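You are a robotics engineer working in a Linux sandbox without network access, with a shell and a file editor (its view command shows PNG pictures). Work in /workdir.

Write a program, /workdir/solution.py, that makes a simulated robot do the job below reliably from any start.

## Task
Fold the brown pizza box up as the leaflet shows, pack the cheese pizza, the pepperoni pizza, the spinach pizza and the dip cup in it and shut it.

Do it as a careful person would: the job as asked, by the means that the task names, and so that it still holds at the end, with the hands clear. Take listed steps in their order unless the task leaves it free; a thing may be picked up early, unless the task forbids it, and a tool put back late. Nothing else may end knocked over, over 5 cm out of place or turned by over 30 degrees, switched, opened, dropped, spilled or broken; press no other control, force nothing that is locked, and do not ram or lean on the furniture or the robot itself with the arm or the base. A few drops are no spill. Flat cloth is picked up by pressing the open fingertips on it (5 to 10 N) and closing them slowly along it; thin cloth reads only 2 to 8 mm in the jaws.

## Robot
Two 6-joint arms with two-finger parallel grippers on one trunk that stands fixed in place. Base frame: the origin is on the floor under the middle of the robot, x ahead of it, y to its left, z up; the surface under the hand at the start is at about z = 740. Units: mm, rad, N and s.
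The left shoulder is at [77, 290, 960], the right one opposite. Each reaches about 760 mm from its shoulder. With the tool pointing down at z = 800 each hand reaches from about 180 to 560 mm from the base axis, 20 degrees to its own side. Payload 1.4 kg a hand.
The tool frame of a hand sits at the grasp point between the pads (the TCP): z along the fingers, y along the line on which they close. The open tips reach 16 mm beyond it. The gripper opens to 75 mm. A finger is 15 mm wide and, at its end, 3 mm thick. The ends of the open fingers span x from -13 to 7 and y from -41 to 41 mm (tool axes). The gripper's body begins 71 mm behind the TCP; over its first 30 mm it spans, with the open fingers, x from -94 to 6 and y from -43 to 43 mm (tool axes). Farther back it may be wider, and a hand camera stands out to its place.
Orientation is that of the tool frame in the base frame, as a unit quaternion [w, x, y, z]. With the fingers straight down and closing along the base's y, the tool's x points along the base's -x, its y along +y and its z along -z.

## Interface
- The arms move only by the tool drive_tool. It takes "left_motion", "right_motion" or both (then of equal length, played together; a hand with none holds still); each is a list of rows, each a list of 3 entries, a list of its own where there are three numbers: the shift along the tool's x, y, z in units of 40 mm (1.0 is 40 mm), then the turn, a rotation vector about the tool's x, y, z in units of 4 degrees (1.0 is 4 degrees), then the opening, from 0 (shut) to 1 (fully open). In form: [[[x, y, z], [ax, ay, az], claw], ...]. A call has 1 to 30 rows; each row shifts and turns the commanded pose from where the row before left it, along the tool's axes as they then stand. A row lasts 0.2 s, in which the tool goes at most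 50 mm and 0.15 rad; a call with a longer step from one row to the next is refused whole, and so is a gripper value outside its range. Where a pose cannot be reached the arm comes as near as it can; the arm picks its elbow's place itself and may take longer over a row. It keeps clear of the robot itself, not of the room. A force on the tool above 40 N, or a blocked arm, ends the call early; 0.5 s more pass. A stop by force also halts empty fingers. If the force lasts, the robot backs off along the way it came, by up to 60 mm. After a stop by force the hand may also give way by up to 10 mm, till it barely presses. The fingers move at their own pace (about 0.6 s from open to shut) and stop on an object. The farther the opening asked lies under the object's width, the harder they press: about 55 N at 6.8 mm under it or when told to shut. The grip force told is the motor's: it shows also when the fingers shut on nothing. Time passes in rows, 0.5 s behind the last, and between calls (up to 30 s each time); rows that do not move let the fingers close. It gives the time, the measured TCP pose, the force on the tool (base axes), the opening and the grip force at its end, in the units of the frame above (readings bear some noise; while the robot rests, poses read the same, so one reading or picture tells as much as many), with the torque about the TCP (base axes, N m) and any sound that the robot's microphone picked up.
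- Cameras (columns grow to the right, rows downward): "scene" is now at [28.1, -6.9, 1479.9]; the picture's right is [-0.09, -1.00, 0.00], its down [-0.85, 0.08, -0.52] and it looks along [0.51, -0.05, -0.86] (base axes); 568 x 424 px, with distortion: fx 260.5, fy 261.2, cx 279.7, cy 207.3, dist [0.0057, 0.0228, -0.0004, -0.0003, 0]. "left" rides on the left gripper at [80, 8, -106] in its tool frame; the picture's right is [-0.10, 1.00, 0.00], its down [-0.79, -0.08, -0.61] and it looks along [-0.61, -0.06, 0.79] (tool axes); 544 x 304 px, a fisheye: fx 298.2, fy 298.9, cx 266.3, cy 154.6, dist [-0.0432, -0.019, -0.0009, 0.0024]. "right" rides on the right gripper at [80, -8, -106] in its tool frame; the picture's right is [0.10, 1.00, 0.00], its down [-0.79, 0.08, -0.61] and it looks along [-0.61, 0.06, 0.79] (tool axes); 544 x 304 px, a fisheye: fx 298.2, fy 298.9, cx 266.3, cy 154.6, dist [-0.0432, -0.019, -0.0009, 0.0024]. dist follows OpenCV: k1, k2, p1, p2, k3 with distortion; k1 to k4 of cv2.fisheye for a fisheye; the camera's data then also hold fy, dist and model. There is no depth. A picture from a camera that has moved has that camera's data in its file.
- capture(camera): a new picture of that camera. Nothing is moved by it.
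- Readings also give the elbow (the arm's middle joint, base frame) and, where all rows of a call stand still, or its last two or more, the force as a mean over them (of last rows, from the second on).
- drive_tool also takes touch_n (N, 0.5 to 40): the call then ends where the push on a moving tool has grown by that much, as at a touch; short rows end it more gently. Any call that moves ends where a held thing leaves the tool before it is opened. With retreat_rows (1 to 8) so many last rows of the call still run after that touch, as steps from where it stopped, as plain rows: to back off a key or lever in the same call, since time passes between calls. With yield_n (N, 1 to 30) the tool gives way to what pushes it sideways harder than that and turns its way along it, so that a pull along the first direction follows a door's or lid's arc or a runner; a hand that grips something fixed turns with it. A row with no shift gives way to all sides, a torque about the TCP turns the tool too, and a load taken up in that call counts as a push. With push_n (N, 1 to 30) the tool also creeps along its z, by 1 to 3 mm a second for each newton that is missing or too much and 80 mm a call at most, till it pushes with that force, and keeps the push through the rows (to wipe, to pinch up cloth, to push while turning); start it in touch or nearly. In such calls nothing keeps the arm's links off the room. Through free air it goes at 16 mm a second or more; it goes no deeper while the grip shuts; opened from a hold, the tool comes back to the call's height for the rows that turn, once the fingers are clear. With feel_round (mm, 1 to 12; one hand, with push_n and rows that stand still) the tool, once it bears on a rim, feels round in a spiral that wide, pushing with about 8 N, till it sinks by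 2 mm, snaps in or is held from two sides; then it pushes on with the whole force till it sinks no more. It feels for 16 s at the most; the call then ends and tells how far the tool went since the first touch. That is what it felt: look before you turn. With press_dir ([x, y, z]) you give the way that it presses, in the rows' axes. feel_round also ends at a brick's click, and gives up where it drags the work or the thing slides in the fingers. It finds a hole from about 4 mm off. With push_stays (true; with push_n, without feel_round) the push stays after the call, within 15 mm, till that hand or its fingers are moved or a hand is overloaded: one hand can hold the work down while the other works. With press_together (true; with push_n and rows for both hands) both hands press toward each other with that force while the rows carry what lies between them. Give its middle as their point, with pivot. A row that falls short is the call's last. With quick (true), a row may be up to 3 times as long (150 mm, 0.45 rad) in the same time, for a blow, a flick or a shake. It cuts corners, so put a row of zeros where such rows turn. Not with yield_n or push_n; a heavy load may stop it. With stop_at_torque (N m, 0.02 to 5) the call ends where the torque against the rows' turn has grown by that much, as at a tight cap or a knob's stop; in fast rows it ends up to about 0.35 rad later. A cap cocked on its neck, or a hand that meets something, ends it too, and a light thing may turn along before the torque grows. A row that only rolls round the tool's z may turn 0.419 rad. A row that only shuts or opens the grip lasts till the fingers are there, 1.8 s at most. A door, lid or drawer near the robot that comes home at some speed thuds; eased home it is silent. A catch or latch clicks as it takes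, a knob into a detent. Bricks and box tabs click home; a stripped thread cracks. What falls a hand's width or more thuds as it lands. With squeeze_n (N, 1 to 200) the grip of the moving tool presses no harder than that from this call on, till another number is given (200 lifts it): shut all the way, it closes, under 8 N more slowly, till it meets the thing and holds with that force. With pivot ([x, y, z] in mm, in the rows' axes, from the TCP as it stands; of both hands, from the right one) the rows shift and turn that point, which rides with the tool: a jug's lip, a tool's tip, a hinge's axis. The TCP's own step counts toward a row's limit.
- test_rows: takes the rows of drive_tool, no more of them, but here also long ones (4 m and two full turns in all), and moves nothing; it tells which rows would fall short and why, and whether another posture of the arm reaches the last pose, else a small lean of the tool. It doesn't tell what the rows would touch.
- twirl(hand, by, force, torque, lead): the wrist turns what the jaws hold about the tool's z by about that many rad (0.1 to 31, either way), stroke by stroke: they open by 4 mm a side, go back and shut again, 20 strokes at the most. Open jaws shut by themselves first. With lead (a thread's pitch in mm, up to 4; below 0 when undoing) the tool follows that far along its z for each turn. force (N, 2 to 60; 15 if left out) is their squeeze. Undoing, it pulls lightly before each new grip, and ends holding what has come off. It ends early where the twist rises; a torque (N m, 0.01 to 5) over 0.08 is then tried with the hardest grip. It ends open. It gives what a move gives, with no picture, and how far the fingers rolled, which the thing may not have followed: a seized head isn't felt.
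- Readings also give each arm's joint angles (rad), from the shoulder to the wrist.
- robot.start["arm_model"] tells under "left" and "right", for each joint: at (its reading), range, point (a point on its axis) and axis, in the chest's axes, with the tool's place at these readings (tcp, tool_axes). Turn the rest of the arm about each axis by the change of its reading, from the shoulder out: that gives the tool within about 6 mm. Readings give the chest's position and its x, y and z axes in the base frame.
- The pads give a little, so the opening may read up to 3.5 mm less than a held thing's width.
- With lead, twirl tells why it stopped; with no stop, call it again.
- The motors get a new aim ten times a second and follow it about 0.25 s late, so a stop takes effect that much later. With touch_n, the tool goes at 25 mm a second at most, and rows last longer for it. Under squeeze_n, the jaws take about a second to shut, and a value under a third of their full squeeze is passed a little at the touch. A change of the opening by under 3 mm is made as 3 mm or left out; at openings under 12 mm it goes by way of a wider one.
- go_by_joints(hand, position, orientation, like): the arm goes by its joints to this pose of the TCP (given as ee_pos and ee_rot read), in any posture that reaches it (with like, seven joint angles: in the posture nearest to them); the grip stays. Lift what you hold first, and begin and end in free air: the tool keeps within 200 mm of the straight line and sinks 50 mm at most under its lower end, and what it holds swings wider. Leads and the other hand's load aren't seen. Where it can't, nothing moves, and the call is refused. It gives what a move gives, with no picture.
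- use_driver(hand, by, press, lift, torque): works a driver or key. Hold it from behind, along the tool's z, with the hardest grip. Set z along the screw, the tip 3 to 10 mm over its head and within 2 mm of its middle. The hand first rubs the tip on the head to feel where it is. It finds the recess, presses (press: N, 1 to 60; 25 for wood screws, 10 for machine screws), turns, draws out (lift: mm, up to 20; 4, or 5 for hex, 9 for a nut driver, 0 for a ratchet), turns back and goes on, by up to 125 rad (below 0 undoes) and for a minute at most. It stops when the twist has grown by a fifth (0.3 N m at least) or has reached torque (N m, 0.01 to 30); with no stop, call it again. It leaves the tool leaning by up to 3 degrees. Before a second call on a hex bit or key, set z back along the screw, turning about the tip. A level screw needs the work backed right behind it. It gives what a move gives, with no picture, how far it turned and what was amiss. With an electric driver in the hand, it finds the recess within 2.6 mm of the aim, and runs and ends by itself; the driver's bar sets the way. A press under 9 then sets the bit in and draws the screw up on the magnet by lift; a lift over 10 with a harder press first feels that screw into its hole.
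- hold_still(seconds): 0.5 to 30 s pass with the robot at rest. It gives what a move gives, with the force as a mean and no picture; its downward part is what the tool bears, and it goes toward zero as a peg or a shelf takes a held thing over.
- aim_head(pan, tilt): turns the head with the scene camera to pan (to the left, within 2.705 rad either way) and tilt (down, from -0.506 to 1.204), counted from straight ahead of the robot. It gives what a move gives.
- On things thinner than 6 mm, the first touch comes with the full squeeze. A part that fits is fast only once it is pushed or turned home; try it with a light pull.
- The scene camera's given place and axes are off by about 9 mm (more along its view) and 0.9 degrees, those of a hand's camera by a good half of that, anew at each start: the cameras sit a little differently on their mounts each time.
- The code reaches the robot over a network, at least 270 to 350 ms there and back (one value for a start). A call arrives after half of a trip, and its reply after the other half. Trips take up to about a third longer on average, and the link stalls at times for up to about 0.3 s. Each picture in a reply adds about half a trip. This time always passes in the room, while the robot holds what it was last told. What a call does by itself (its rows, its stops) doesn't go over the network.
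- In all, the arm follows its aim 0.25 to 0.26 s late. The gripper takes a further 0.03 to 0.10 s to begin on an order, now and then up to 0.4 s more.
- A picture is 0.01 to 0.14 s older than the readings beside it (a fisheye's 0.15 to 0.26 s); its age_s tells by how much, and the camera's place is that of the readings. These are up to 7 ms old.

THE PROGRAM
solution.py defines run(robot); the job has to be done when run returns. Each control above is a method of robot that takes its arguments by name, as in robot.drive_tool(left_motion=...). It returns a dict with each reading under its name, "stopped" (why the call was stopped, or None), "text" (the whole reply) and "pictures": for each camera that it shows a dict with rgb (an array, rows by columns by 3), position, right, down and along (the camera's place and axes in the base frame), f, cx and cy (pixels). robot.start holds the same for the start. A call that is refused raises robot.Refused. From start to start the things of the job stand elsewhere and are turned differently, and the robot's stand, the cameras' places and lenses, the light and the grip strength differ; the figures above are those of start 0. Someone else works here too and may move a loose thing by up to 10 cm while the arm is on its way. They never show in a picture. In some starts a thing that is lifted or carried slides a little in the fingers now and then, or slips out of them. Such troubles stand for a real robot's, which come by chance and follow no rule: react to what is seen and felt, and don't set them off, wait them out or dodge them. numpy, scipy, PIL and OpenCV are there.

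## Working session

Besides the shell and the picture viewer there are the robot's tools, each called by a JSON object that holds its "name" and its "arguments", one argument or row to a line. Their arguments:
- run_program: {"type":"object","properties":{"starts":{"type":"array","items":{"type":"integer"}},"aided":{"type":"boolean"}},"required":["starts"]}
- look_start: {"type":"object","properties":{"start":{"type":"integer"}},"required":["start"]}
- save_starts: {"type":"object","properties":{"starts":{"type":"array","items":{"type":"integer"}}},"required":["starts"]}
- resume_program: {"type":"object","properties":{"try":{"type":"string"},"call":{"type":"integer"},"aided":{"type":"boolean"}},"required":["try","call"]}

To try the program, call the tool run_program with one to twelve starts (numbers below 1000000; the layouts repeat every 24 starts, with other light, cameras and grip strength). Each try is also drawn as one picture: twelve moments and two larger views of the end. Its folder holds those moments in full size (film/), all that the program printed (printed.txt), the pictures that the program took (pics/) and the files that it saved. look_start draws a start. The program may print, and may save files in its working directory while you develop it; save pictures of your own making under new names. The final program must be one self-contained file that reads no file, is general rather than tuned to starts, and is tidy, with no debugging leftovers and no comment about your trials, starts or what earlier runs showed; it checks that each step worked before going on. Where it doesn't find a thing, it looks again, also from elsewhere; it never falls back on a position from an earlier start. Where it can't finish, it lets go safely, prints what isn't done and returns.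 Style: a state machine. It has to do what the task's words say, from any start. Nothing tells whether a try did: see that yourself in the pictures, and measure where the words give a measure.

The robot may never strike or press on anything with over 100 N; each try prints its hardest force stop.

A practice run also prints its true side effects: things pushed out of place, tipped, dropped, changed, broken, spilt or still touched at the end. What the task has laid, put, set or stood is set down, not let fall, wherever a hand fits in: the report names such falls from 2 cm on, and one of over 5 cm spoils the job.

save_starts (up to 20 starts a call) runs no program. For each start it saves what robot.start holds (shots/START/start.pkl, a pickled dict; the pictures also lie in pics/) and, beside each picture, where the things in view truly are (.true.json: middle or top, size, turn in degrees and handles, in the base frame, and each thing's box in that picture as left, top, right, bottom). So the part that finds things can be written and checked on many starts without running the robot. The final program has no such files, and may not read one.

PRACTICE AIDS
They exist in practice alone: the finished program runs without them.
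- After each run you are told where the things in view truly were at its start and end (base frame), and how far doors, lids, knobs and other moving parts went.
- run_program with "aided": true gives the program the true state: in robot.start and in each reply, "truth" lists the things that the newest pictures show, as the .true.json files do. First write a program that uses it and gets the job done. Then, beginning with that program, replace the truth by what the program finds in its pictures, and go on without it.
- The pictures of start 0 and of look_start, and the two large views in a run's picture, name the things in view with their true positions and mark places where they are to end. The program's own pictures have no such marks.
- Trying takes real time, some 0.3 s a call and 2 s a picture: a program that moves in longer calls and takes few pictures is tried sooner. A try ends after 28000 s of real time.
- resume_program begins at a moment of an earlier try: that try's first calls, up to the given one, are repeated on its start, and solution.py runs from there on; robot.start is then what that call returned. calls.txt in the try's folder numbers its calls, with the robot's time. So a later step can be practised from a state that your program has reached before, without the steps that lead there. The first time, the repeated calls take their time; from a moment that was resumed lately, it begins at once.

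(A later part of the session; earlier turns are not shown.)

```bash
cd /workdir; cat src/d_wares.py src/c_box.py; cat dev/hook.py
```

```text
# ---------------------------------------------------------------- the things to be packed

CIRCLE = rot(Z, np.arange(0, 360, 7.5))[:, :, 0]


@dataclass(frozen=True)
class Thing:
    """A round thing with a disc on its top, a pizza's sauce or the cup's lid. Its colours are those of the middle, the disc's rim,
    what is next to that and what is round about, each as redness, blueness, brightness and unevenness."""
    name: str
    width: float
    height: float
    disc: float         # the disc's radius
    level: float        # its height over the foot
    contrast: tuple     # weights of redness, blueness and brightness that set it off
    colours: tuple
    leeway: float       # how badly its colours may fit

    def balls(self, middle):
        """Balls all round its side, for any leading axes of its middle."""
        return middle[..., None, :] + CIRCLE[::6] * (self.width - self.height) / 2, np.full(8, self.height / 2 + 1)


def pizza(topping, leeway, *colours):
    return Thing(topping + ' pizza', 55, 17, 20.8, 15, (1, .3, 0), (*colours, (.5, -.12, -.1, .12)), leeway)


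THINGS = (pizza('cheese', 60, (.51, -.26, .37, .1), (.8, -.36, -.13, .08), (.67, -.23, 0, .06)),
          pizza('pepperoni', 60, (.92, -.12, -.28, .19), (.92, -.19, -.24, .12), (.71, -.18, -.06, .07)),
          pizza('spinach', 30, (.35, -.33, .1, .12), (.72, -.33, -.13, .1), (.63, -.22, 0, .07)),
          Thing('dip cup', 46, 20, 23.9, 20, (0, .7, .4), ((.26, .26, .52, .01), (.3, .23, .46, .04), (.41, .11, .12, .08), (.45, -.06, -.14, .12)), 28))


def sightings(view, level=27., lenience=1., cell=2.5):
    """For each thing the places at that level, likeliest first, where a view shows its colours, but not on the leaflet's paper."""
    grid = np.stack(np.meshgrid(np.arange(150, 900, cell), np.arange(-650, 650, cell), [TABLE + level], indexing='ij'), -1)[:, :, 0]
    shown, radius, rings = view.colours(grid), np.hypot(*np.mgrid[-15:16, -15:16]) * cell, []
    shown = cv2.GaussianBlur(shown, (0, 0), 2.4 / cell) if view.fisheye else shown
    for inner, outer in ((0, 12), (18, 22), (23, 27), (32, 37)):
        ring = ((radius >= inner) & (radius < outer)).astype(np.float32)
        mean, square = (cv2.filter2D(image, -1, ring / ring.sum()) for image in (shown, shown[..., 0] ** 2))
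        rings.append(np.dstack([mean, np.sqrt(abs(square - mean[..., 0] ** 2))]))
    leeway = V([.05, .12, .07, .04], [.07, .12, .09, .04], [.05, .05, .07, .03], [.2, .07, .15, .15])
    misfits, found, around = {}, {}, np.ones((25, 25))
    for thing in THINGS:
        off = np.stack(rings, 2) - thing.colours
        misfits[thing] = (((off - off[:, :, :3].mean(2, keepdims=True) * [.3, .3, .7, 0]) / leeway) ** 2).sum((2, 3))
    paper = cv2.blur(((shown[..., 1] > .1) & (shown[..., 2] > .15)).astype(np.float32), (40, 40)) > .27
    best = cv2.erode(np.min(list(misfits.values()), 0), around)
    for thing, misfit in misfits.items():
        likely = (misfit == cv2.erode(misfit, around)) & (misfit < best + 6) & (misfit < thing.leeway * lenience) & ~paper & view.shows(grid, 8)
        found[thing] = grid[likely][np.argsort((2 * misfit - best)[likely])]
    return found


def locate(view, thing, top):
    """The middle of a thing's foot, from a close view of its disc near that place; None if there is no such disc.
    The disc's size and the colour round it tell whether the thing stands on a board or on the table."""
    radii, radius = np.arange(13, 32, .5), thing.disc
    for reach in (6, 4, 2.5):
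        tint = cv2.GaussianBlur(view.colours(top + CIRCLE[:, None] * radii[:, None]) @ V(*thing.contrast), (5, 1), 0)
        fall = (tint[:, :-4] - tint[:, 4:]) * (abs(radii[2:-2] - radius) < reach)
        edges, weight, terms = radii[2:-2][fall.argmax(1)], np.clip(fall.max(1), 1e-3, .2), np.c_[CIRCLE[:, :2], np.ones(len(CIRCLE))]
        fit = V(0, 0, radius)
        for scale in (4, 2, 1, .7):
            trust = weight / (1 + ((terms @ fit - edges) / scale) ** 2)
            fit = np.linalg.lstsq(terms * trust[:, None], edges * trust, rcond=None)[0]
        top, radius = top + V(*fit[:2], 0), fit[2]
    share = (abs(terms @ fit - edges) < 1.2).mean()
    ray = top - view.p
    height = view.p[2] + ray[2] * thing.disc / radius - thing.level - TABLE
    say('disc', thing.name, round(share, 2), round(radius, 2), round(height, 1))
    if share < .55 or not -15 < height < 27:
        return None
    green = is_green(np.log(sample(view.rgb, view.project(top + CIRCLE * 35 - thing.level * Z)) + 12.)).mean()
    say('disc green', green)
    ground = TABLE + BOARD * (height - BOARD / 2 > 25 * (green - .4))
    return view.on_level(top, ground + thing.level) - thing.level * Z


# ---------------------------------------------------------------- the box

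CARD = 3.


def mirrored(half):
    return half + [(-x, y) for x, y in half[::-1]]


def blank():
    """The panels: parent, a point of the crease, the way out from it, outline. Flat, from the base's middle, y toward the lid."""
    panels = {'base': (None, (0, 0), (0, 1), mirrored([(91.5, -96.6), (91.5, 96.6)])),
              'front wall': ('base', (0, -96.6), (0, -1), mirrored([(93, -144.5), (93, -96.6)])),
              'wall top': ('front wall', (0, -144.5), (0, -1), mirrored([(89, -151.5), (89, -144.5)])),
              'inner wall': ('wall top', (0, -151.5), (0, -1), mirrored([(86.4, -195.7), (89, -151.5)])),
              'back wall': ('base', (0, 96.6), (0, 1), mirrored([(92, 96.6), (92, 144.4)])),
              'lid': ('back wall', (0, 144.4), (0, 1), mirrored([(87, 144.4), (87, 327.7)])),
              'flap': ('lid', (0, 327.7), (0, 1), mirrored([(82.5, 327.7), (70.7, 367)]))}
    for end, sign in (('near ', -1), ('far ', 1)):
        for name, parent, at, out, outline in (
                ('side', 'base', (91.5, 0), (1, 0), [(91.5, -93), (140, -93), (140, 93), (91.5, 93)]),
                ('front ear', end + 'side', (0, -93), (0, -1), [(94.5, -151.7), (128, -151.7), (138, -131), (138, -93), (94.5, -93)]),
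                ('back ear', end + 'side', (0, 93), (0, 1), [(94.5, 93), (138, 93), (138, 130), (128, 148), (94.5, 148)]),
                ('tab', 'inner wall', (0, -195.7), (0, -1), [(34, -198.7), (66, -198.7), (68, -195.7), (32, -195.7)]),
                ('wing', 'lid', (87, 0), (1, 0), [(87, 150), (97, 152), (108, 161), (119, 177), (127.7, 198), (127.7, 304.5), (87, 321.3)])):
            panels[end + name] = (parent, (sign * at[0], at[1]), (sign * out[0], out[1]), [(sign * x, y) for x, y in outline[::sign]])
    return {name: (parent, V(*at, 0), V(*out, 0), V(*outline)) for name, (parent, at, out, outline) in panels.items()}


PANELS = blank()
NAMES = list(PANELS)


def within(name, flat):
    """Which of the flat points lie on that panel."""
    corners = PANELS[name][3]
    sides = np.roll(corners, -1, 0) - corners
    inward = sides[:, ::-1] * [-1, 1]
    return (flat[..., :2] @ inward.T > (corners * inward).sum(1)).all(-1)


def borders(pitch=4.):
    """Points along the panels' borders: panel, place, direction, outward normal, and whether it is a cut edge."""
    rows = []
    for i, name in enumerate(NAMES):
        corners = PANELS[name][3]
        for a, b in zip(corners, np.roll(corners, -1, 0)):
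            t, n = unit(b - a), int(norm(b - a) / pitch)
            rows += [(i, *(a + (b - a) * (k + .5) / n), 0, *t, 0, t[1], -t[0], 0) for k in range(n)]
    rows = np.array(rows)
    cut = ~np.any([within(name, rows[:, 1:4] + .3 * rows[:, 7:]) for name in NAMES], 0)
    return rows[:, 0].astype(int), rows[:, 1:4], rows[:, 4:7], rows[:, 7:], cut


class Box:
    """Where the box's base lies and how far each crease is folded. Its x points away from the robot, its y to the lid."""
    OWNER, POINT, ALONG, OUT, CUT = borders()

    def __init__(self, x, y, yaw, lid_side, angles=None):
        self.centre, self.yaw, self.lid_side = V(x, y, TABLE), yaw, lid_side
        self.angles = dict(angles or dict.fromkeys(NAMES, 0.))

    @staticmethod
    def range_of(name):
        return -50 if name.endswith(('ear', 'flap')) else 0, 95 if 'wall' in name else 125

    def moved(self, x, y, yaw):
        return Box(x, y, yaw, self.lid_side, self.angles)

    def folded(self, angles):
        return Box(*self.centre[:2], self.yaw, self.lid_side, {**self.angles, **angles})

    @cached_property
    def axes(self):
        return rot(Z, self.yaw) * [1, self.lid_side, 1]

    def at(self, x, y, z=0.):
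        return self.centre + self.axes @ V(x, y, z)

    def holds(self, point):
        return (abs((point - self.centre) @ self.axes)[:2] < 72).all()

    def folds(self, names):
        return sum(self.angles[name] for name in names)

    @cached_property
    def frames(self):
        """For each panel the axes and origin that take it from the flat blank to its place."""
        frames = {None: (self.axes, self.centre + Z * CARD / 2)}
        for name, (parent, at, out, _) in PANELS.items():
            (R, origin), fold = frames[parent], rot(np.cross(out, Z), self.angles[name])
            frames[name] = (R @ fold, origin + R @ (at - fold @ at))
        return [frames[name] for name in NAMES]

    def place(self, name, flat):
        """Where a point of a panel is; flat z counts from the card's middle toward the box's inside."""
        R, origin = self.frames[NAMES.index(name)]
        return origin + R @ flat

    def ways(self, name):
        """A panel's way out from its crease, and its normal toward the box's inside."""
        R = self.frames[NAMES.index(name)][0]
        return R @ PANELS[name][2], R[:, 2]

    @cached_property
    def rim(self):
        """The border points in place, with their direction, outward normal and their panel's normal."""
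        R, origin = (np.array(part)[self.OWNER] for part in zip(*self.frames))
        return apply(R, self.POINT) + origin, apply(R, self.ALONG), apply(R, self.OUT), R[:, :, 2]

    def carried(self, names):
        """Which border points move with the creases of these panels."""
        moves = {None: False}
        for name, (parent, *_) in PANELS.items():
            moves[name] = name in names or moves[parent]
        return np.array([moves[name] for name in NAMES])[self.OWNER]

    @cached_property
    def balls(self):
        """Small balls all over the panels that stand up."""
        points = [self.rim[0][::2]]
        for (R, origin), (*_, corners) in zip(self.frames, PANELS.values()):
            grid = np.stack(np.meshgrid(*(np.arange(a + 12, b, 24) for a, b in zip(corners.min(0), corners.max(0)))), -1)
            points.append(origin + grid.reshape(-1, 2) @ R[:, :2].T)
        points = np.concatenate(points)
        return np.r_[[self.centre], points[points[:, 2] > TABLE + 5]], 2.

    def hits(self, eye, points, owners):
        """The share of the way from the eye to each point at which that ray first meets a panel other than the point's owner."""
        share = np.full(points.shape[:-1], np.inf)
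        for i, (R, origin) in enumerate(self.frames):
            start, ray = (eye - origin) @ R, (points - eye) @ R
            k = -start[2] / np.where(abs(ray[..., 2]) < 1e-6, 1e-6, ray[..., 2])
            met = within(NAMES[i], start + ray * k[..., None]) & (k > 0) & (owners != i)
            share = np.where(met, np.minimum(share, k), share)
        return share


# ---- development only
import pickle, base64, sys, traceback
np.set_printoptions(precision=1, suppress=True, linewidth=200)
TRUE = {}
def true_name(n, side):
    n = n[16:].replace('lid wing', 'wing').replace('lid flap', 'flap')
    for a, b in (('left ', 'near '), ('right ', 'far '))  if side > 0 else (('left ', 'far '), ('right ', 'near ')):
        if n.startswith(a): return b + n[len(a):]
    return n
class Spy:
    def __init__(s, robot, n): s.r = robot; s.start = robot.start; s.n = n; s.Refused = robot.Refused; s.last = robot.start; s.take(robot.start); s.log = open('detail.txt', 'a')
    def take(s, r):
        for t in r.get('truth', []): TRUE[t['name']] = dict(t, call=s.n)
    def __getattr__(s, name):
        def call(**kw):
            r = getattr(s.r, name)(**kw); s.n += 1; s.take(r); s.last = r; s.clock = r.get('clock', getattr(s, '_c', 0)); s._c = s.clock
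            for l in r.get('text', '').split('\n'):
                if 'leant' in l or l.startswith('heard'): print(f'#{s.n}', l)
            return r
        if name.startswith('_'): raise AttributeError(name)
        return call
def true_angles(job, fresh=True):
    return {true_name(n, job.rig.box.lid_side): t['now'] for n, t in TRUE.items() if 'now' in t and (not fresh or t['call'] == job.rig.robot.n)}
def true_pose(job):
    t = TRUE['brown pizza box']; return V(*t['centre'][:2], t['yaw'] if job.rig.box.lid_side > 0 else t['yaw'] % 360 - 180)
JOB = None
def log(*a): print(f'#{JOB.rig.robot.n}', *a, file=JOB.rig.robot.log, flush=True)
def say(*a):
    log(*a)
    if a[0] not in QUIET: print(*a)
QUIET = ('stroke', 'over', 'press', 'beside', 'tuck', 'down', 'rub', 'free', 'seen', 'goes on after', 'whereabouts', 'place', 'team', 'disc', 'disc green', 'slope', 'width', 'transfer', 'moved px', '')
def tell(hand, tag=''):
    b = JOB.rig.box; now = hand.now(hand.aim.tip)
    say(tag, hand.name[0], 'tip', (now.point - b.centre) @ b.axes, 'off', (now.point - hand.aim.point) @ b.axes, 'load', hand.load() @ b.axes, 'F', hand.force, 'w', hand.width)
def show(tag=''):
    if not TRUE: return
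    new = {k: round(v) for k, v in true_angles(JOB).items() if abs(v - SHOWN.get(k, 0)) > 1.5}; SHOWN.update(new)
    say(tag, 'TRUE', true_pose(JOB), TRUE['brown pizza box']['tilt'], new)
SHOWN = {}
def peek(hand, tag, level=1):
    if TRUE and PEEK > level: JOB.rig.view(hand); show(tag)
def truly(thing): return V(*TRUE[thing.name]['centre']) - Z * thing.height / 2 if thing.name in TRUE else ''
def vdump(v): return dict(p=v.p, R=v.R, rgb=v.rgb, f=v.f, c=v.c, dist=v.dist, fisheye=v.fisheye, share=v.share)
def measured(job, free, views):
    rig = job.rig; since = rig.robot.n - 9; got = dict(rig.box.angles); guesses = [rig.box]
    if not TRUE: say('got', *(round(got[n]) for n in free))
    truth = lambda: {true_name(n, rig.box.lid_side): t['now'] for n, t in TRUE.items() if 'now' in t and t['call'] >= since}
    T = truth()
    if TRUE: say('got', *(f'{round(got[n])}/{round(T.get(n, -99))}' for n in free)); show('')
    pickle.dump(dict(views=[vdump(v) for v in views], free=free, creases=job.fold.creases, outcomes=rig.outcomes, true=T, stale=true_angles(job, False), got=got, edge=rig.table_edge, leaflet=rig.leaflet,
                     box=(*rig.box.centre[:2], rig.box.yaw, rig.box.lid_side, got), seen=(*guesses[0].centre[:2], guesses[0].yaw, guesses[0].lid_side, guesses[0].angles)), open(f'insp{rig.robot.n:04d}.pkl', 'wb'))
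    if CHEAT: rig.box = rig.box.folded({n: a for n, a in T.items() if n in free})
_view = Rig.view
def view_hook(self, hand=None):
    v = _view(self, hand)
    if JOB.rig.box is not None:
        pickle.dump(dict(p=v.p, R=v.R, depends=v.depends, noise=v.noise, doubt=self.doubt, box=dict(centre=self.box.centre, yaw=self.box.yaw, lid_side=self.box.lid_side, angles=self.box.angles), true=true_angles(JOB, False) if TRUE else None, fresh=true_angles(JOB) if TRUE else None,
                         pose=true_pose(JOB) if TRUE else None, rgb=v.rgb, f=v.f, c=v.c, dist=v.dist, fisheye=v.fisheye), open(f'view{self.robot.n:04d}.pkl', 'wb'))
    return v
Rig.view = view_hook
_fit = Rig.fit
def fit_hook(self, view, *a, **k):
    ok = _fit(self, view, *a, **k); b = self.box
    log('fit', 'hand' if view.fisheye else 'scene', f'{view.share:.2f}', V(*b.centre[:2], b.yaw), 'err', V(*b.centre[:2], b.yaw) - true_pose(JOB) if 'brown pizza box' in TRUE else '')
    return ok
Rig.fit = fit_hook
_follow = Rig.follow
def follow_hook(self, plans, *a, **k):
    try: _follow(self, plans, *a, **k)
    finally:
        who = sys._getframe(1); who = who.f_back if who.f_code.co_name in ('move', 'work') else who
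        for hand in plans:
            b = self.box; now = hand.now(hand.aim.tip)
            print(f'#{self.robot.n}', who.f_code.co_name, hand.name[0], 'aim', (hand.aim.point - b.centre) @ b.axes, 'off', (now.point - hand.aim.point) @ b.axes, 'f', hand.aim.force @ b.axes, 'load', hand.load() @ b.axes, 'F', hand.force @ b.axes, 'w', hand.width, self.robot.last.get('heard', ''), *[l for l in self.robot.last['text'].split('\n') if 'leant' in l], file=self.robot.log, flush=True)
Rig.follow = follow_hook
def thing_named(n): return next(t for t in THINGS if t.name == n)
class Pk(pickle.Pickler):
    def reducer_override(s, o):
        if isinstance(o, View): return object.__new__, (View,), dict(f=o.f, c=o.c, dist=o.dist, fisheye=o.fisheye, rgb=o.rgb[..., :0].copy(), hidden=o.hidden.astype(np.uint8))
        return (thing_named, (o.name,)) if isinstance(o, Thing) else NotImplemented
    def persistent_id(s, o): return ('cls', 'thing_named') if o is thing_named else 'robot' if isinstance(o, Spy) else ('cls', o.__name__) if isinstance(o, type) and globals().get(o.__name__) is o and o.__name__ != 'Rotation' else None
def run(robot):
    global JOB
    import io
    if RESUME:
        class Un(pickle.Unpickler):
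            def persistent_load(s, k): return spy if k == 'robot' else globals()[k[1]]
        spy = Spy(robot, RESUME[0]); JOB, state, old = Un(io.BytesIO(__import__('zlib').decompress(base64.b64decode(RESUME[1])))).load(); TRUE.update({k: v for k, v in old.items() if k not in TRUE}); state = FIRST or state; [JOB.rig.__dict__.setdefault(*kv) for kv in dict(failures=0, chance=np.random.default_rng(0)).items()]
    else:
        spy = Spy(robot, 0); JOB = Job(spy); state = 'survey'
    count = 0
    while state and state != LAST and (count := count + 1) <= MOST:
        try: state = JOB.step(state)
        except Exception: traceback.print_exc(limit=-3, file=sys.stdout); return
        if state not in ('inspect', 'choose'): Pk(open(f'ck{spy.n:04d}.pkl', 'wb')).dump((JOB, state, TRUE)); log(f'== {state if state != "make_fold" else JOB.fold.plan[5:]} t={spy.clock:.0f}'); print(f'[{spy.n} {state if state != "make_fold" else JOB.fold.plan[5:]}]', end=' ')
```

```bash
cd /workdir; cat src/e_rig.py
```

```text
# ---------------------------------------------------------------- the robot

@dataclass(frozen=True)
class Aim:
    """Where a point of the tool is truly to be, how the tool is to stand, its opening, the force that the point is to exert
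    and the most that the jaws may press. A springy force is one that has to suit the card's stiffness."""
    point: np.ndarray
    R: np.ndarray
    grip: float = 0.
    tip: np.ndarray = field(default_factory=TIPS.copy)
    force: np.ndarray = field(default_factory=V(0, 0, 0).copy)
    squeeze: float = 25.
    springy: bool = False

    def but(self, **changes):
        return replace(self, **changes)

    def shifted(self, by, **changes):
        return replace(self, point=self.point + by, **changes)

    def by_tip(self, tip):
        """The same pose, told by another point of the tool."""
        return replace(self, point=self.point + self.R @ (tip - self.tip), tip=tip)

    def steps_to(self, other, n):
        return [self.towards(other, (k + 1) / n) for k in range(n)]

    def towards(self, other, share):
        mix = lambda a, b: a + (b - a) * share
        return Aim(mix(self.point, other.point), rotmat(rotvec(other.R @ self.R.T) * share) @ self.R, mix(self.grip, other.grip),
                   mix(self.tip, other.tip), mix(self.force, other.force), other.squeeze, other.springy)


class Hand:
    """One arm with what is known of its errors: joints (6, degrees), place (3) and the camera's turn on its mount (3)."""

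    def __init__(self, name, start):
        self.name = name
        self.arm = Arm(1 if name == 'left' else -1)
        self.errors = np.zeros(12)
        self.read(start)
        self.lens, (p, R) = View(start['pictures'][name]), self.arm.pose(self.q)
        self.mount = R.T @ (self.lens.p - p), R.T @ self.lens.R
        self.shift, self.cargo = np.zeros(3), None
        self.sent, self.aim = self.q, self.now(grip=1.)

    def read(self, reply):
        if self.name + '_ee_pos' in reply:
            R = Rotation.from_quat(np.roll(reply[self.name + '_ee_rot'], -1)).as_matrix()
            self.q = self.arm.joints(V(*reply[self.name + '_ee_pos']), R)
            self.force, self.width = V(*reply[self.name + '_force']), reply[self.name + '_width']

    def revise(self, errors):
        """Takes on new errors; the aim is then where the same command truly leads."""
        q = self.joints(self.aim.point, self.aim.R, self.aim.tip)
        self.errors = errors
        p, R = self.true_pose(q)
        self.aim = self.aim.but(point=p + R @ self.aim.tip, R=R)

    def true_pose(self, q):
        p, R = self.arm.pose(q + np.radians(self.errors[:6]))
        return p + self.errors[6:9], R

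    def now(self, tip=TIPS, grip=None):
        """Where the hand truly is."""
        p, R = self.true_pose(self.q)
        return Aim(p + R @ tip, R, self.aim.grip if grip is None else grip, tip)

    def joints(self, point, R, tip):
        """The readings at which the tool truly stands so."""
        return self.arm.joints(point - R @ tip - self.errors[6:9], R) - np.radians(self.errors[:6])

    def command(self, aim):
        """The joints to ask for: beyond the aim by as much as they give way under its force."""
        q = self.joints(aim.point, aim.R, aim.tip)
        return q + aim.force @ self.arm.jacobian(q, aim.point)[:3] / 1000 / STIFFNESS

    def load(self):
        """The force that the steered point exerts, from how far the joints give way."""
        friction = V(.5, 1.5, 1.2, .14, .12, .07)
        levers = self.arm.jacobian(self.q, self.now(self.aim.tip).point)[:3].T / 1000
        return np.linalg.lstsq(levers / friction[:, None], STIFFNESS * (self.sent - self.q) / friction, rcond=None)[0]

    def balls(self, q, grip, table):
        """The balls of GUARD, where the robot takes them to be, or those of another table, where they truly are."""
        grip = self.cargo.width / 75 if self.cargo else grip
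        if table is GUARD:
            return self.arm.balls(q, grip, table)
        centres, radii = self.arm.balls(q + np.radians(self.errors[:6]), grip, table)
        return centres + self.errors[6:9], radii

    def ends(self, q, grip):
        """The balls of the fingertips and of what they hold."""
        p, R = self.true_pose(q)
        return joined(self.balls(q, grip, ENDS), *[self.cargo.balls(p + R @ PADS)] if self.cargo else [])

    def sweep(self, aims):
        """What the robot keeps clear for this hand through these aims."""
        balls = [self.balls(q, aim.grip, GUARD) for aim in aims for q in (self.command(aim), self.joints(aim.point, aim.R, aim.tip))]
        return np.array([centres for centres, _ in balls]), balls[0][1]

    def lens_at(self, aim):
        """A view, for its geometry alone, as this hand would have it at that aim."""
        self.lens.p, self.lens.R = aim.point + aim.R @ (self.mount[0] - aim.tip), aim.R @ self.mount[1]
        return self.lens

    def place_camera(self, view):
        """Sets a view of this hand where its camera truly is; gives how it depends on the errors."""
        q = self.arm.joints(*self.carrier(view))
        p, R = self.true_pose(q)
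        R = R @ rotmat(np.radians(self.errors[9:]))
        view.p, view.R = p + R @ (self.mount[0] + self.shift), R @ self.mount[1]
        return self.dependence(q)

    def dependence(self, q):
        """How the camera's place (mm) and turn (degrees) depend on the errors."""
        p, R = self.true_pose(q)
        lever = R @ self.mount[0]
        by_joints = self.arm.jacobian(q, p + lever) * np.repeat([np.pi / 180, 1], 3)[:, None]
        return np.c_[by_joints, np.eye(6, 3), np.r_[np.radians(np.cross(R.T, lever).T), R]]

    def carrier(self, view):
        """The pose that the tool read when a view was taken."""
        R = view.given[1] @ self.mount[1].T
        return view.given[0] - R @ self.mount[0], R

    def camera_shift(self, view):
        view.p, view.R = view.given
        return view.camera_shift(*self.carrier(view))


class Rig:
    """Moves the hands and takes pictures. Each picture of the box refines, in one Kalman filter, the errors of both arms (12 each),
    those of the scene camera (6) and the box's place (3)."""

    def __init__(self, robot):
        self.robot = robot
        self.hands = [Hand(name, robot.start) for name in HANDS]
        self.box, self.clicks, self.failures, self.chance = None, 0, 0, np.random.default_rng(0)
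        self.table_edge, self.leaflet = 200., np.full(Plan.GRID.shape[1], 600.)
        self.boards, self.feet, self.outcomes = np.zeros((0, 3)), {}, [{}]
        self.forget()

    def forget(self):
        """Starts the filter anew."""
        self.doubt = np.diag(np.r_[np.tile([.7, 1, 1.2, 2.5, 2.5, 2.5, 7, 6, 4, .4, .4, .4], 2), 9, 9, 10, .8, .8, .8, 0, 0, 0] ** 2)
        self.scene_errors = np.zeros(6)
        for hand in self.hands:
            hand.revise(np.zeros(12))

    def other(self, hand):
        return self.hands[1 - self.hands.index(hand)]

    def note(self, reply):
        for hand in self.hands:
            hand.read(reply)
        self.clicks += str(reply.get('heard')).count('click')
        return reply

    def expect(self, names, *outcomes):
        """Notes how these creases may stand after the next step, if not as now. The last outcome is the most in the way."""
        self.outcomes = [dict(zip(names, angles)) for angles in ([self.box.angles[name] for name in names], *outcomes)]

    def assume(self):
        self.box = self.box and self.box.folded(self.outcomes[-1])

    # Motion

    def play(self, paths, still=0, **options):
        """Plays equally long lists of (joints, opening), one for each hand that moves. The robot stops where card that lay
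        between the fingers leaves them; that matters only to a hand that carries."""
        if min(slack(q) for path in paths.values() for q, _ in path) < -21:
            raise Trouble('a pose is out of reach')
        rows, steps = {hand: [] for hand in paths}, []
        for index, step in enumerate(zip(*(path + path[-1:] * still for path in paths.values()))):
            ends = [hand.arm.pose(np.array([hand.sent, q])) for hand, (q, _) in zip(paths, step)]
            n = int(max(max(norm(p[1] - p[0]) / 45, norm(rotvec(R[0].T @ R[1])) / .14) for p, R in ends)) + 1
            steps += [index] * n
            for hand, (q, grip) in zip(paths, step):
                p, R = hand.arm.pose(np.linspace(hand.sent, q, n + 1))
                rows[hand] += [[(R[k].T @ (p[k + 1] - p[k]) / 40).round(9).tolist(), (np.degrees(rotvec(R[k].T @ R[k + 1])) / 4).round(9).tolist(),
                                float(np.clip(grip, 0, 1))] for k in range(n)]
                hand.sent = q
        for first in range(0, len(steps), 30):
            reply = self.note(self.robot.drive_tool(**{hand.name + '_motion': part[first:first + 30] for hand, part in rows.items()}, **options))
            if reply['stopped'] or 'short' in reply['text']:
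                for hand in paths:
                    hand.sent, hand.aim = hand.q, hand.now(grip=hand.width / 75)
                row = re.search(r'row (\d+).*held thing', reply['stopped'] or '')
                if not row or any(hand.cargo for hand in paths):
                    raise Trouble(f'a move ended early: {reply["stopped"] or re.search(".*short.*", reply["text"])[0]}')
                say('goes on after', reply['stopped'])
                rest = {hand: path[min(steps[first + int(row[1]) - 1], len(path) - 1):] for hand, path in paths.items()}
                return self.play(rest, still, **options)

    def follow(self, plans, speed=20., still=1, **options):
        """Takes each hand along straight lines through its aims; speed is in mm a row."""
        paths, last = {hand: [] for hand in plans}, {hand: hand.aim.by_tip(aims[0].tip) for hand, aims in plans.items()}
        for step in zip(*plans.values()):
            n = int(max(max(norm(b.point - a.point) / speed, norm(rotvec(a.R.T @ b.R)) / .12, norm(b.force - a.force) / 4)
                        for a, b in zip(last.values(), step)) - 1e-6) + 1
            for hand, goal in zip(plans, step):
                paths[hand] += [(hand.command(aim), aim.grip) for aim in last[hand].steps_to(goal, n)]
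                last[hand] = goal
        self.play(paths, still, **options)
        for hand, aim in last.items():
            hand.aim = aim

    def move(self, hand, *aims, **options):
        self.follow({hand: aims}, **options)

    def wait(self, seconds):
        self.note(self.robot.hold_still(seconds=seconds))

    def obstacles(self, *boxes):
        """Balls all over the box, as it stands or in each of these states, the boards and the things to be packed."""
        things = [thing.balls(foot + Z * thing.height / 2) for thing, foot in self.feet.items()]
        return joined((self.boards + Z * BOARD / 3, BOARD * 2 / 3), *things, *(box.balls for box in boxes or [self.box] if box))

    def before_leaflet(self, points):
        return np.interp(points[..., 1], Plan.GRID[0, :, 1], self.leaflet) - points[..., 0]

    def clearance(self, hand, q, grip, obstacles, least_slack=1):
        """The least gap of the hand, but for its fingertips, to the robot's body, the table, the leaflet and the obstacles."""
        centres, radii = hull = hand.balls(q, grip, HULL)
        height = centres[..., 2] - TABLE
        leaflet = np.maximum(self.before_leaflet(centres) + .2 * height, height - 300)
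        gaps = np.minimum(body_gap(hand.arm.balls(q, grip, GUARD[:19])) - 8, (np.minimum(height, leaflet) - radii).min(-1))
        return np.where(slack(q) > least_slack, np.minimum(gaps, gap(hull, obstacles)), -999)

    def rise(self, hand, aim, height, drift):
        """Joints on the way from an aim up to that height of the fingertips, and at last aside by the drift.
        The hand draws in where reach ends, and leans where the wrist's range does."""
        climb = max(height - aim.by_tip(TIPS).point[2], 0)
        inward, way, drawn = unit((hand.arm.base - aim.point) * [1, 1, 0]), [], 0
        for share in np.linspace(0, 1, int((climb + norm(drift)) / 20) + 2):
            point = aim.point + share * climb * Z + share ** 2 * drift
            while not (q := hand.joints(point + drawn * inward, aim.R, aim.tip))[2] > LOWEST[2] and drawn < 120:
                drawn += 2
            way.append(np.clip(q, LOWEST + .05 * share, HIGHEST - .05 * share))
        return np.array(way)

    def room(self, hand, q, grip, obstacles):
        """The least gap of the hand, with its fingertips and what they hold, to the obstacles and to the other arm."""
        other = self.other(hand)
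        return np.min([self.clearance(hand, q, grip, obstacles, -3), gap(hand.ends(q, grip), obstacles) - 2,
                       gap(hand.balls(q, grip, GUARD), other.balls(other.sent, other.aim.grip, GUARD)) - 14], 0)

    def route(self, hand, goal):
        """The joints of a way through free air to the goal, the index at which the opening changes, and its least gap.
        It tries plain ways first, the lowest first, and then any."""
        side, obstacles, chance, best = hand.arm.side, self.obstacles(), np.random.default_rng(0), (None, 0, -np.inf)

        def room_from_end(way, grip):
            gaps = self.room(hand, way, grip, obstacles)
            return (gaps + 5 + max(3 - gaps[0], 0) * np.maximum(1 - np.arange(len(way)) / 4, 0)).min()

        plain = sorted(itertools.product((50, 70, 90, 115, 160, 220, 270), (0, .15, .3, .5)), key=lambda way: way[0] + 400 * way[1])
        for k in range(len(plain) + 250):
            if k < len(plain):
                heights, swing, drifts = plain[k][:1] * 2, plain[k][1], np.zeros((2, 3))
            else:
                heights, swing, drifts = 40 + 240 * chance.random(2) ** 2, chance.random() / 2, chance.normal(0, 60, (2, 3)) * [1, 1, 0]
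            up, down = (self.rise(hand, aim, TABLE + height, drift) for aim, height, drift in zip((hand.aim, goal), heights, drifts))
            ends = [q + np.eye(6)[0] * side * np.clip(.8 - side * q[0], 0, swing) for q in (up[-1], down[-1])]
            across = np.r_[np.linspace(up[-1], ends[0], 5), np.linspace(*ends, 24)[1:-1], np.linspace(ends[1], down[-1], 5)]
            if not np.isfinite(across).all():
                continue
            least = min(self.room(hand, across, goal.grip, obstacles).min(), hand.ends(across, goal.grip)[0][..., 2].min() - TABLE - 30)
            if least > best[2] + 1:
                least = min(least, room_from_end(up, hand.aim.grip), room_from_end(down, goal.grip))
            if least > best[2] + 1:
                best = np.r_[up, across[1:-1], down[::-1]], len(up), least
            if best[2] > (7 if k < len(plain) else 3):
                break
        return best

    def lowered(self, hand, way):
        """The same way, but no higher than need be, so that a thing that slips out of the fingers does not fall far."""
        p, R = hand.arm.pose(np.concatenate([np.linspace(a, b, 3, endpoint=False) for a, b in zip(way, way[1:])] + [way[-1:]]))
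        drops = np.arange(0, 120, 4)
        q = np.nan_to_num(hand.arm.joints(p[:, None] - drops[:, None] * Z, R[:, None]))
        free = (self.room(hand, q, 0, self.obstacles()) > 9) & (hand.ends(q, 0)[0][..., 2].min(-1) > TABLE + 32) & (slack(q) > 2)
        drop = drops[np.maximum(free.cumprod(1).sum(1) - 1, 0)]
        drop[[0, -1]] = 0
        drop = (drop + cdist(p[:, :2], p[:, :2]) * 1.5 + abs(np.arange(len(p))[:, None] - np.arange(len(p))) * .3 + p[:, 2:] - p[:, 2]).min(1)
        return hand.arm.joints(p - np.maximum(drop, 0)[:, None] * Z, R)

    def travel(self, hand, goal, **options):
        """Goes up, across and down to the goal, gently at both ends, and slowly and low with a thing in the fingers."""
        way, turn, least = self.route(hand, goal)
        if least < -3:
            raise Trouble(f'no free way for the {hand.name} hand')
        way, pace = (self.lowered(hand, way), .45) if hand.cargo else (way, 1)
        p, R = hand.arm.pose(way)
        lengths = np.maximum(norm(np.diff(p, axis=0)) / 40, norm(rotvec(R[1:] @ R[:-1].transpose(0, 2, 1))) / .13) / pace
        marks = np.r_[0, np.cumsum(lengths + 1e-6)]
        n = int(marks[-1]) + 4
        steps = np.minimum(np.minimum(np.arange(1, n + 1) / 2, np.arange(n, 0, -1) / 4), 1)
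        path = [(V(*(np.interp(at, marks, joint) for joint in way.T)), hand.aim.grip if at < marks[turn - 1] - 1e-3 else goal.grip)
                for at in np.cumsum(steps) / steps.sum() * marks[-1]]
        self.play({hand: path}, still=2, **options)
        hand.aim = goal

    def park(self, hand, afresh=False):
        """Takes a hand out to its side; afresh also makes the robot's command and this one agree again."""
        goal = Aim(V(300, 550 * hand.arm.side, 940), frame(-Z, -X), 1.)
        if norm(hand.aim.point - goal.point) > 25:
            self.travel(hand, goal)
        if afresh:
            hand.sent = hand.command(goal)
            p, R = hand.arm.pose(hand.sent)
            self.note(self.robot.go_by_joints(hand=hand.name, position=p.tolist(), orientation=np.roll(Rotation.from_matrix(R).as_quat(), 1).tolist()))

    def withdraw(self):
        """Ends whatever the hands were doing: they let go, draw back along their fingers and park."""
        self.assume()
        for hand in sorted(self.hands, key=lambda hand: (hand.aim.force[2] < -8, -hand.now().point[2])):
            free = hand.now(grip=max(hand.aim.grip, min(hand.width / 75 + .2, 1)))
            ways = [free.shifted(way * 35) for way in (-free.R[:, 2], Z, 0 * Z)]
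            hand.cargo = None
            for _ in range(3):
                try:
                    self.move(hand, free, free, next((aim for aim in ways if slack(hand.command(aim)) > -5), free), speed=8)
                    self.park(hand, afresh=True)
                    break
                except (Trouble, self.robot.Refused):
                    free = hand.now()
                    ways = [free.shifted(Z * up) for up in (70, 30, 0)]

    # Pictures

    def view(self, hand=None):
        """A new picture from a hand, or from the scene camera, with how its place depends on the filter's state."""
        name = hand.name if hand else 'scene'
        view = View(self.note(self.robot.capture(camera=name))['pictures'][name])
        view.depends = np.zeros((6, len(self.doubt)))
        if hand:
            first = 12 * self.hands.index(hand)
            view.given = view.p, view.R
            view.depends[:, first:first + 12] = hand.place_camera(view)
        else:
            view.p, view.R = view.p + self.scene_errors[:3], rotmat(np.radians(self.scene_errors[3:])) @ view.R
            view.depends[:, 24:30] = np.eye(6)
        view.noise = np.diag(np.repeat([1.2, .3] if hand else [3, .3], 3) ** 2)
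        return view

    def unsettle(self, mm, degrees):
        """Notes that the box may have moved by about so much."""
        self.doubt[30:, 30:] += np.diag(V(mm, mm, degrees) ** 2)

    def fit(self, view, skip=(), least=.6, earlier=()):
        """Refines the state by a view of the box, but for the panels to skip, and keeps earlier views true to it.
        Tells whether the box is there as thought."""
        H = view.depends.copy()
        H[:3, 30:] = -np.c_[X, Y, np.radians(np.cross(Z, view.p - self.box.centre))]
        H[5, 32] = -1
        expected, box, place = H @ self.doubt @ H.T + view.noise, self.box, (view.p, view.R)
        far = 2.5 * view.f[0] * (np.sqrt(expected[0, 0] + expected[1, 1]) / (view.p[2] - TABLE) + np.radians(np.sqrt(expected[5, 5])) / 2)
        share, move, left = view.register(box, expected, skip, [r for r in (48, 32, 20, 12, 7, 4, 3) if r <= max(far, 7)])
        view.share = share
        if share < least:
            view.p, view.R = place
            return False
        self.correct(H, expected, move, left)
        for each in (view, *earlier):
            each.anchor(box, self.box)
        return True

    def felt(self, hand, height):
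        """Refines the state by a touch of the steered point at a known height."""
        point, H, first = hand.now(hand.aim.tip).point, np.zeros((1, len(self.doubt))), 12 * self.hands.index(hand)
        H[0, first:first + 9] = *np.radians(hand.arm.jacobian(hand.q, point)[2]), *Z
        if abs(height - point[2]) < 6:
            self.correct(H, H @ self.doubt @ H.T + 1, V(height - point[2]), 0)

    def correct(self, H, expected, found, left):
        gain = self.doubt @ H.T @ np.linalg.inv(expected)
        change = gain @ found
        self.doubt = self.doubt - gain @ (expected - left) @ gain.T
        for hand, part in zip(self.hands, (change[:12], change[12:24])):
            hand.revise(hand.errors + part)
        self.scene_errors = self.scene_errors + change[24:30]
        self.box = self.box.moved(*(self.box.centre[:2] + change[30:32]), self.box.yaw + change[32])
```

```bash
cd /workdir; cat dev/pry.py; python3 dev/pry.py 085 | cut -c1-220; cat dev/x.sh; ls runs | tail -20
```

```text
import re,sys,glob
import numpy as np
for d in sorted(sum((glob.glob(f'/workdir/runs/{a}_start*') for a in sys.argv[1:]),[])):
    L=open(d+'/detail.txt').read().split('\n'); team=''
    for i,l in enumerate(L):
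        if ' team ' in l: team=l
        if '==' in l: step=l.split()[2]
        m=re.search(r'bend (.) aim \[(.*?)\] off \[(.*?)\] f \[(.*?)\] load \[(.*?)\]',l)
        if m and step in('side','wing','flap'):
            f=np.array(m[4].split(),float)
            if np.hypot(f[0],f[1])>20 and f[2]>-10:
                h=re.search(r'off \[(.*?)\]',L[i+1]); 
                got=next(x for x in L[i:] if ' got ' in x); a=int(re.search(r'got -?\d+/(-?\d+)',got)[1])
                t=re.sub(r'\s+',' ',team.split(' ',3)[3]).replace('. ',' ').replace('[ ','[')
                n=lambda s: ' '.join(f'{float(x):.0f}' for x in s.split())
                print(d[-7:].strip('_star'),l.split()[0],step,'OK ' if a>45 else f'X{a:2d}',t.replace('holder ','').replace(',','').replace('0.','.'),'off',n(m[3]),'ld',n(m[5]),'h',n(h[1]))
1 #102 side OK  right [148 -60 .] [-.19 .48 -.86] [-35 -40 3.] [.52 -.17 -.84] off -9 -0 -4 ld -21 1 -1 h 1 1 0
1 #352 wing OK  left [135.7 215 0 ] [-.17 -.48 -.86] [-35 230 3.] [.52 .17 -.84] off -8 2 -4 ld -21 3 -0 h 2 -3 -5
1 #461 flap OK  left [30 375 .] [.26 -.18 -.95] [0 195 3.] [.25 .25 -.94] off -7 -6 -0 ld -3 -20 -11 h -6 7 1
10 #80 side OK  right [148 -60 .] [-.19 .48 -.86] [-35 -40 3.] [.33 -.17 -.93] off -10 -0 -2 ld -20 1 -1 h 1 1 -3
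10 #117 side OK  left [-148 0 .] [.19 -.48 -.86] [35 -20 3.] [-.0 .35 -.94] off 9 7 0 ld 19 -7 -11 h -12 -2 -5
10 #338 wing OK  left [135.7 290 0 ] [-.19 .02 -.98] [-35 270 3.] [.17 .52 -.84] off -7 -6 -4 ld -22 1 0 h 5 -4 -1
10 #375 wing X 3 right [-135.7 265 0 ] [.19 .48 -.86] [20 310 3.] [-.17 -.52 -.84] off 12 -5 2 ld 19 12 -17 h -6 -0 -3
10 #407 wing X19 right [-135.7 265 0 ] [.17 .48 -.86] [20 310 3.] [-.17 -.52 -.84] off 9 -4 2 ld 20 11 -16 h -7 0 -1
10 #496 flap OK  left [-30 375 .] [.26 -.18 -.95] [-40 210 3.] [.25 .48 -.84] off -2 -3 0 ld 1 -20 -21 h -2 1 -0
13 #80 side OK  right [148 -30 .] [-.19 .48 -.86] [-35 20 3.] [.52 -.17 -.84] off -8 2 -3 ld -20 4 -1 h -0 3 -2
13 #115 side X14 left [-148 -30 .] [.19 -.48 -.86] [35 -80 3.] [.17 .63 -.75] off 9 4 2 ld 20 -9 -12 h -10 -2 -5
13 #355 wing OK  left [135.7 290 0 ] [-.19 -.48 -.86] [-35 290 3.] [.52 .17 -.84] off -8 0 -4 ld -21 1 -1 h 0 -2 -3
13 #394 wing X 0 left [-135.7 265 0 ] [.18 -.48 -.86] [35 210 3.] [.25 .48 -.84] off 84 -22 31 ld -2 4 10 h -12 0 -6
13 #422 wing X 0 left [-135.7 265 0 ] [.18 -.48 -.86] [35 210 3.] [.25 .48 -.84] off 87 -21 32 ld 0 1 2 h -13 -1 -8
13 #451 wing OK  right [-135.7 290 0 ] [.19 .48 -.86] [35 310 3.] [.25 -.65 -.72] off 13 -7 1 ld 19 6 -12 h -11 -1 -4
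13 #523 flap OK  left [-0 375 .] [.25 -.19 -.95] [-0 195 3.] [.25 .48 -.84] off -2 -7 1 ld 1 -20 -12 h -3 1 -1
21 #104 side OK  left [148 -30 .] [-.19 -.48 -.86] [-35 -0 3.] [.17 .52 -.84] off -8 -1 -3 ld -21 3 -2 h 3 4 -1
21 #352 wing OK  right [135.7 265 0 ] [-.19 -.01 -.98] [-35 250 3.] [.17 -.52 -.84] off -6 -3 -4 ld -21 0 -2 h 6 -3 0
21 #420 flap OK  right [0 375 .] [.26 .18 -.95] [-0 210 3.] [.25 -.48 -.84] off -4 -6 0 ld 0 -20 -9 h -6 1 -2
22 #60 side OK  right [148 -60 .] [-.16 .27 -.95] [-35 -80 3.] [.52 -.17 -.84] off -4 -1 -3 ld -21 -2 -4 h 3 2 -2
22 #97 side X 3 right [-148 -30 .] [.21 .24 -.95] [20 0 3.] [-.33 -.57 -.75] off 9 1 2 ld 19 5 -8 h -9 2 -4
22 #445 wing OK  left [135.7 215 0 ] [-.19 .02 -.98] [-20 190 3.] [.17 .52 -.84] off -8 -4 -3 ld -21 -2 -3 h 5 -5 -3
22 #539 wing X33 right [-135.7 265 0 ] [.19 .48 -.86] [35 310 3.] [.25 -.48 -.84] off 11 -3 1 ld 19 7 -10 h -12 -1 -5
22 #625 flap OK  left [-0 375 .] [.26 -.19 -.95] [-20 195 3.] [.25 .25 -.94] off -4 -8 0 ld -2 -19 -9 h -5 2 -1
3 #83 side OK  right [148 -60 .] [-.18 .48 -.86] [-35 -20 3.] [.17 -.52 -.84] off -10 1 -3 ld -19 3 -1 h 3 3 -0
3 #415 wing OK  left [135.7 265 0 ] [-.19 .02 -.98] [-35 250 3.] [.17 .52 -.84] off -9 -5 -3 ld -21 1 -4 h 5 -5 -1
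6 #81 side X 0 right [148 -60 .] [-.19 .25 -.95] [-35 -80 3.] [.65 -.25 -.72] off -9 1 -3 ld -20 -4 -4 h 6 4 -3
6 #137 side X 0 right [148 -60 .] [-.18 .26 -.95] [-35 -80 3.] [.65 -.25 -.72] off -8 0 -3 ld -20 -3 -5 h 4 5 -3
6 #190 side X 0 right [148 -30 .] [-.16 .27 -.95] [-20 -60 3.] [.65 -.25 -.72] off -13 -2 -3 ld -19 -5 -6 h 4 4 -3
6 #224 side OK  right [148 30 .] [-.13 .29 -.95] [10 20 3.] [.49 .25 -.84] off -10 -0 -3 ld -19 -3 -7 h -0 1 -2
6 #539 wing OK  left [135.7 215 0 ] [-.18 -.26 -.95] [-35 230 3.] [.63 .17 -.75] off -9 3 -4 ld -21 1 -2 h 1 0 -3
6 #676 flap OK  left [-30 375 .] [.26 -.18 -.95] [-40 195 3.] [.25 .48 -.84] off -6 0 -0 ld 0 -22 -15 h -5 10 2
7 #99 side X 0 right [148 -60 .] [-.19 .26 -.95] [-35 -80 3.] [.65 -.25 -.72] off -12 -2 -4 ld -20 -3 -3 h 5 4 -2
7 #153 side X 0 right [148 -60 .] [-.18 .26 -.95] [-35 -80 3.] [.65 -.25 -.72] off -11 -1 -4 ld -19 -3 -4 h 4 5 -2
7 #187 side OK  right [148 -30 .] [-.18 .05 -.98] [-35 -60 3.] [.48 -.25 -.84] off -10 -3 -2 ld -19 -4 -8 h 2 4 -3
7 #478 wing OK  left [135.7 215 0 ] [-.19 -.26 -.95] [-35 230 3.] [.63 .17 -.75] off -5 0 -3 ld -21 2 -2 h 2 -2 -2
7 #549 flap OK  left [-30 375 .] [.26 -.19 -.95] [-40 195 3.] [.25 .48 -.84] off -2 -4 0 ld -1 -20 -14 h -4 3 -0
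#!/bin/bash
# x.sh run from to : working lines, no holder
awk -F'[# ]' -v a=$2 -v b=$3 '$2>=a && $2<=b' /workdir/runs/$1/detail.txt | grep -v "fit \|whereab\|withdraw\|let_up\|look_from\|press \|bear_down\|{}" | grep -v "bend .*f \[[^]]*-\(27\|20\|18\|16\|15\)\. *\] load" | awk '/ land /{l=$0; next} {if(l){print l; l=""} print}' | sed "s/TRUE \[[^]]*\] [0-9]* //; s/\[ */[/g; s/  */ /g; s/\. / /g; s/\.\]/]/g; s/ \]/]/g; s/ bend / /; s/ aim / /; s/-0 /0 /g; s/'//g; s/ {.*chee.*//; s/ w [0-9.]* *$//" | cut -c1-${W:-150}
081_start5
082_start5
083_start5
084_start0
084_start2
084_start20
085_start1
085_start10
085_start13
085_start21
085_start22
085_start3
085_start6
085_start7
086_start6
087_start10
087_start13
087_start22
087_start6
087_start7
```

```bash
cd /workdir; cat dev/sd.py dev/sg.py; ls shots | tr '\n' ' '; ls shots/0 shots/0/pics; cat dev/ed.py; cat dev/ck.py
```

```text
# dataset of ring features
exec(open('/workdir/dev/sg.py').read().split("if __name__")[0]); exec(open('/workdir/dev/ck.py').read().split('\n',1)[1])
cv2.setNumThreads(1)
D=[]; seen=set()
def add(tag,v,T,tol):
    F,M,best,grid,rings=sight2(v,27.,3); X=np.stack(rings,2); ok=v.shows(grid,8)
    pos={t:V(*T[t.name]['centre']) for t in THINGS if t.name in T}
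    for k,t in enumerate(THINGS):
        if t in pos:
            p=pos[t]; top=v.on_level(V(*p[:2],p[2]+7),TABLE+27); near=(norm((grid-top)[...,:2])<tol)&ok
            if near.any() and v.shows(top[None],14)[0] and all(norm((q-p)[:2])>30 for u,q in pos.items() if u!=t):
                i=np.unravel_index(np.where(near,M[t],1e9).argmin(),near.shape); D.append((tag,k,k,p[2]<756,X[i],M[t][i],grid[i]))
        for g in F[t][:12]:
            i=tuple(((g[:2]-[150,-650])/2.5).round().astype(int))
            d={u:norm((v.on_level(V(*q[:2],q[2]+7),TABLE+27)-g)[:2]) for u,q in pos.items()}
            if len(pos)==4 and d[t]>tol+8 and 260<g[0]<700: D.append((tag,k,-1,False,X[i],M[t][i],g))
for s in range(48):
    add(f'shot{s}',View(start(s)['pictures']['scene']),truth(s),28)
for run in sorted(glob.glob('/workdir/runs/08[0-5]_start*')):
    r=run.split('/')[-1]; views=sorted(int(f[-8:-4]) for f in glob.glob(run+'/view*.pkl'))
    for f in sorted(glob.glob(run+'/ck*.pkl')):
        n=int(f[-8:-4])
        try: job,state,T=ck(r,n)
        except Exception as e: continue
        key=(r,tuple(tuple(np.round(V(*T[t.name]['centre'])/8)) for t in THINGS if t.name in T))
        if key in seen or n<40 or job.rig.box.folds(LID)>15: continue
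        for m in [m for m in views if n-12<=m<=n][::-1]:
            v,d=vload(f'{run}/view{m:04d}.pkl')
            if not d['fisheye']: seen.add(key); add(f'{r}:{m}',v,T,18); break
pickle.dump(D,open('/tmp/sd.pkl','wb')); print(len(D))
exec(open('/workdir/dev/off.py').read())
import sys
def vload(f):
    d=pickle.load(open(f,'rb')); v=View(dict(rgb=d['rgb'],position=d['p'],right=d['R'][:,0],down=d['R'][:,1],along=d['R'][:,2],f=d['f'][0],fy=d['f'][1],cx=d['c'][0],cy=d['c'][1],dist=d['dist'],model='fisheye' if d['fisheye'] else 'radial')); return v,d
src=open('/workdir/src/d_wares.py').read(); i=src.index('def sightings'); j=src.index('def locate')
exec(src[i:j].replace('    return found','    return found,misfits,best,grid,rings').replace('def sightings','def sight2'))
if __name__=='__main__':
  for n in sys.argv[2:]:
    v,d=vload(f'/workdir/runs/{sys.argv[1]}/view{int(n):04d}.pkl'); F,M,best,grid,rings=sight2(v)
    for t in THINGS:
        idx=[tuple(((p[:2]-[150,-650])/2.5).round().astype(int)) for p in F[t][:4]]
        print(n,t.name[:4],[(grid[k][:2].round().tolist(),round(float(M[t][k])),round(float(best[k]))) for k in idx])
0 1 10 11 12 13 14 15 16 17 18 19 2 20 21 22 23 24 25 26 27 28 3 30 32 33 34 35 36 37 38 39 4 40 41 43 44 46 47 5 6 7 8 9 shots/0:
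pics
start.pkl

shots/0/pics:
000_left.json
000_left.png
000_left.true.json
000_right.json
000_right.png
000_right.true.json
000_scene.json
000_scene.png
000_scene.true.json
def sub(f,a,b,n=1):
    s=open(f).read(); assert a in s,(f,a); open(f,'w').write(s.replace(a,b,n))
def cut(f,a,b,new):
    s=open(f).read(); i=s.index(a); j=s.index(b,i) if b else len(s); open(f,'w').write(s[:i]+new+s[j:])
P='/workdir/src/f_pack.py'
A,B,C,D,W,E,F,G=(f'/workdir/src/{n}.py' for n in 'a_geometry b_arm c_box d_vision d_wares e_rig f_hands g_job'.split())
exec(open('/workdir/dev/off.py').read())
import io
def thing_named(n): return next(t for t in THINGS if t.name == n)
def ck(run,n):
    class Un(pickle.Unpickler):
        def persistent_load(s,k): return None if k=='robot' else globals()[k[1]]
    return Un(open(glob.glob(f'/workdir/runs/{run}/ck{int(n):04d}.pkl')[0],'rb')).load()
```

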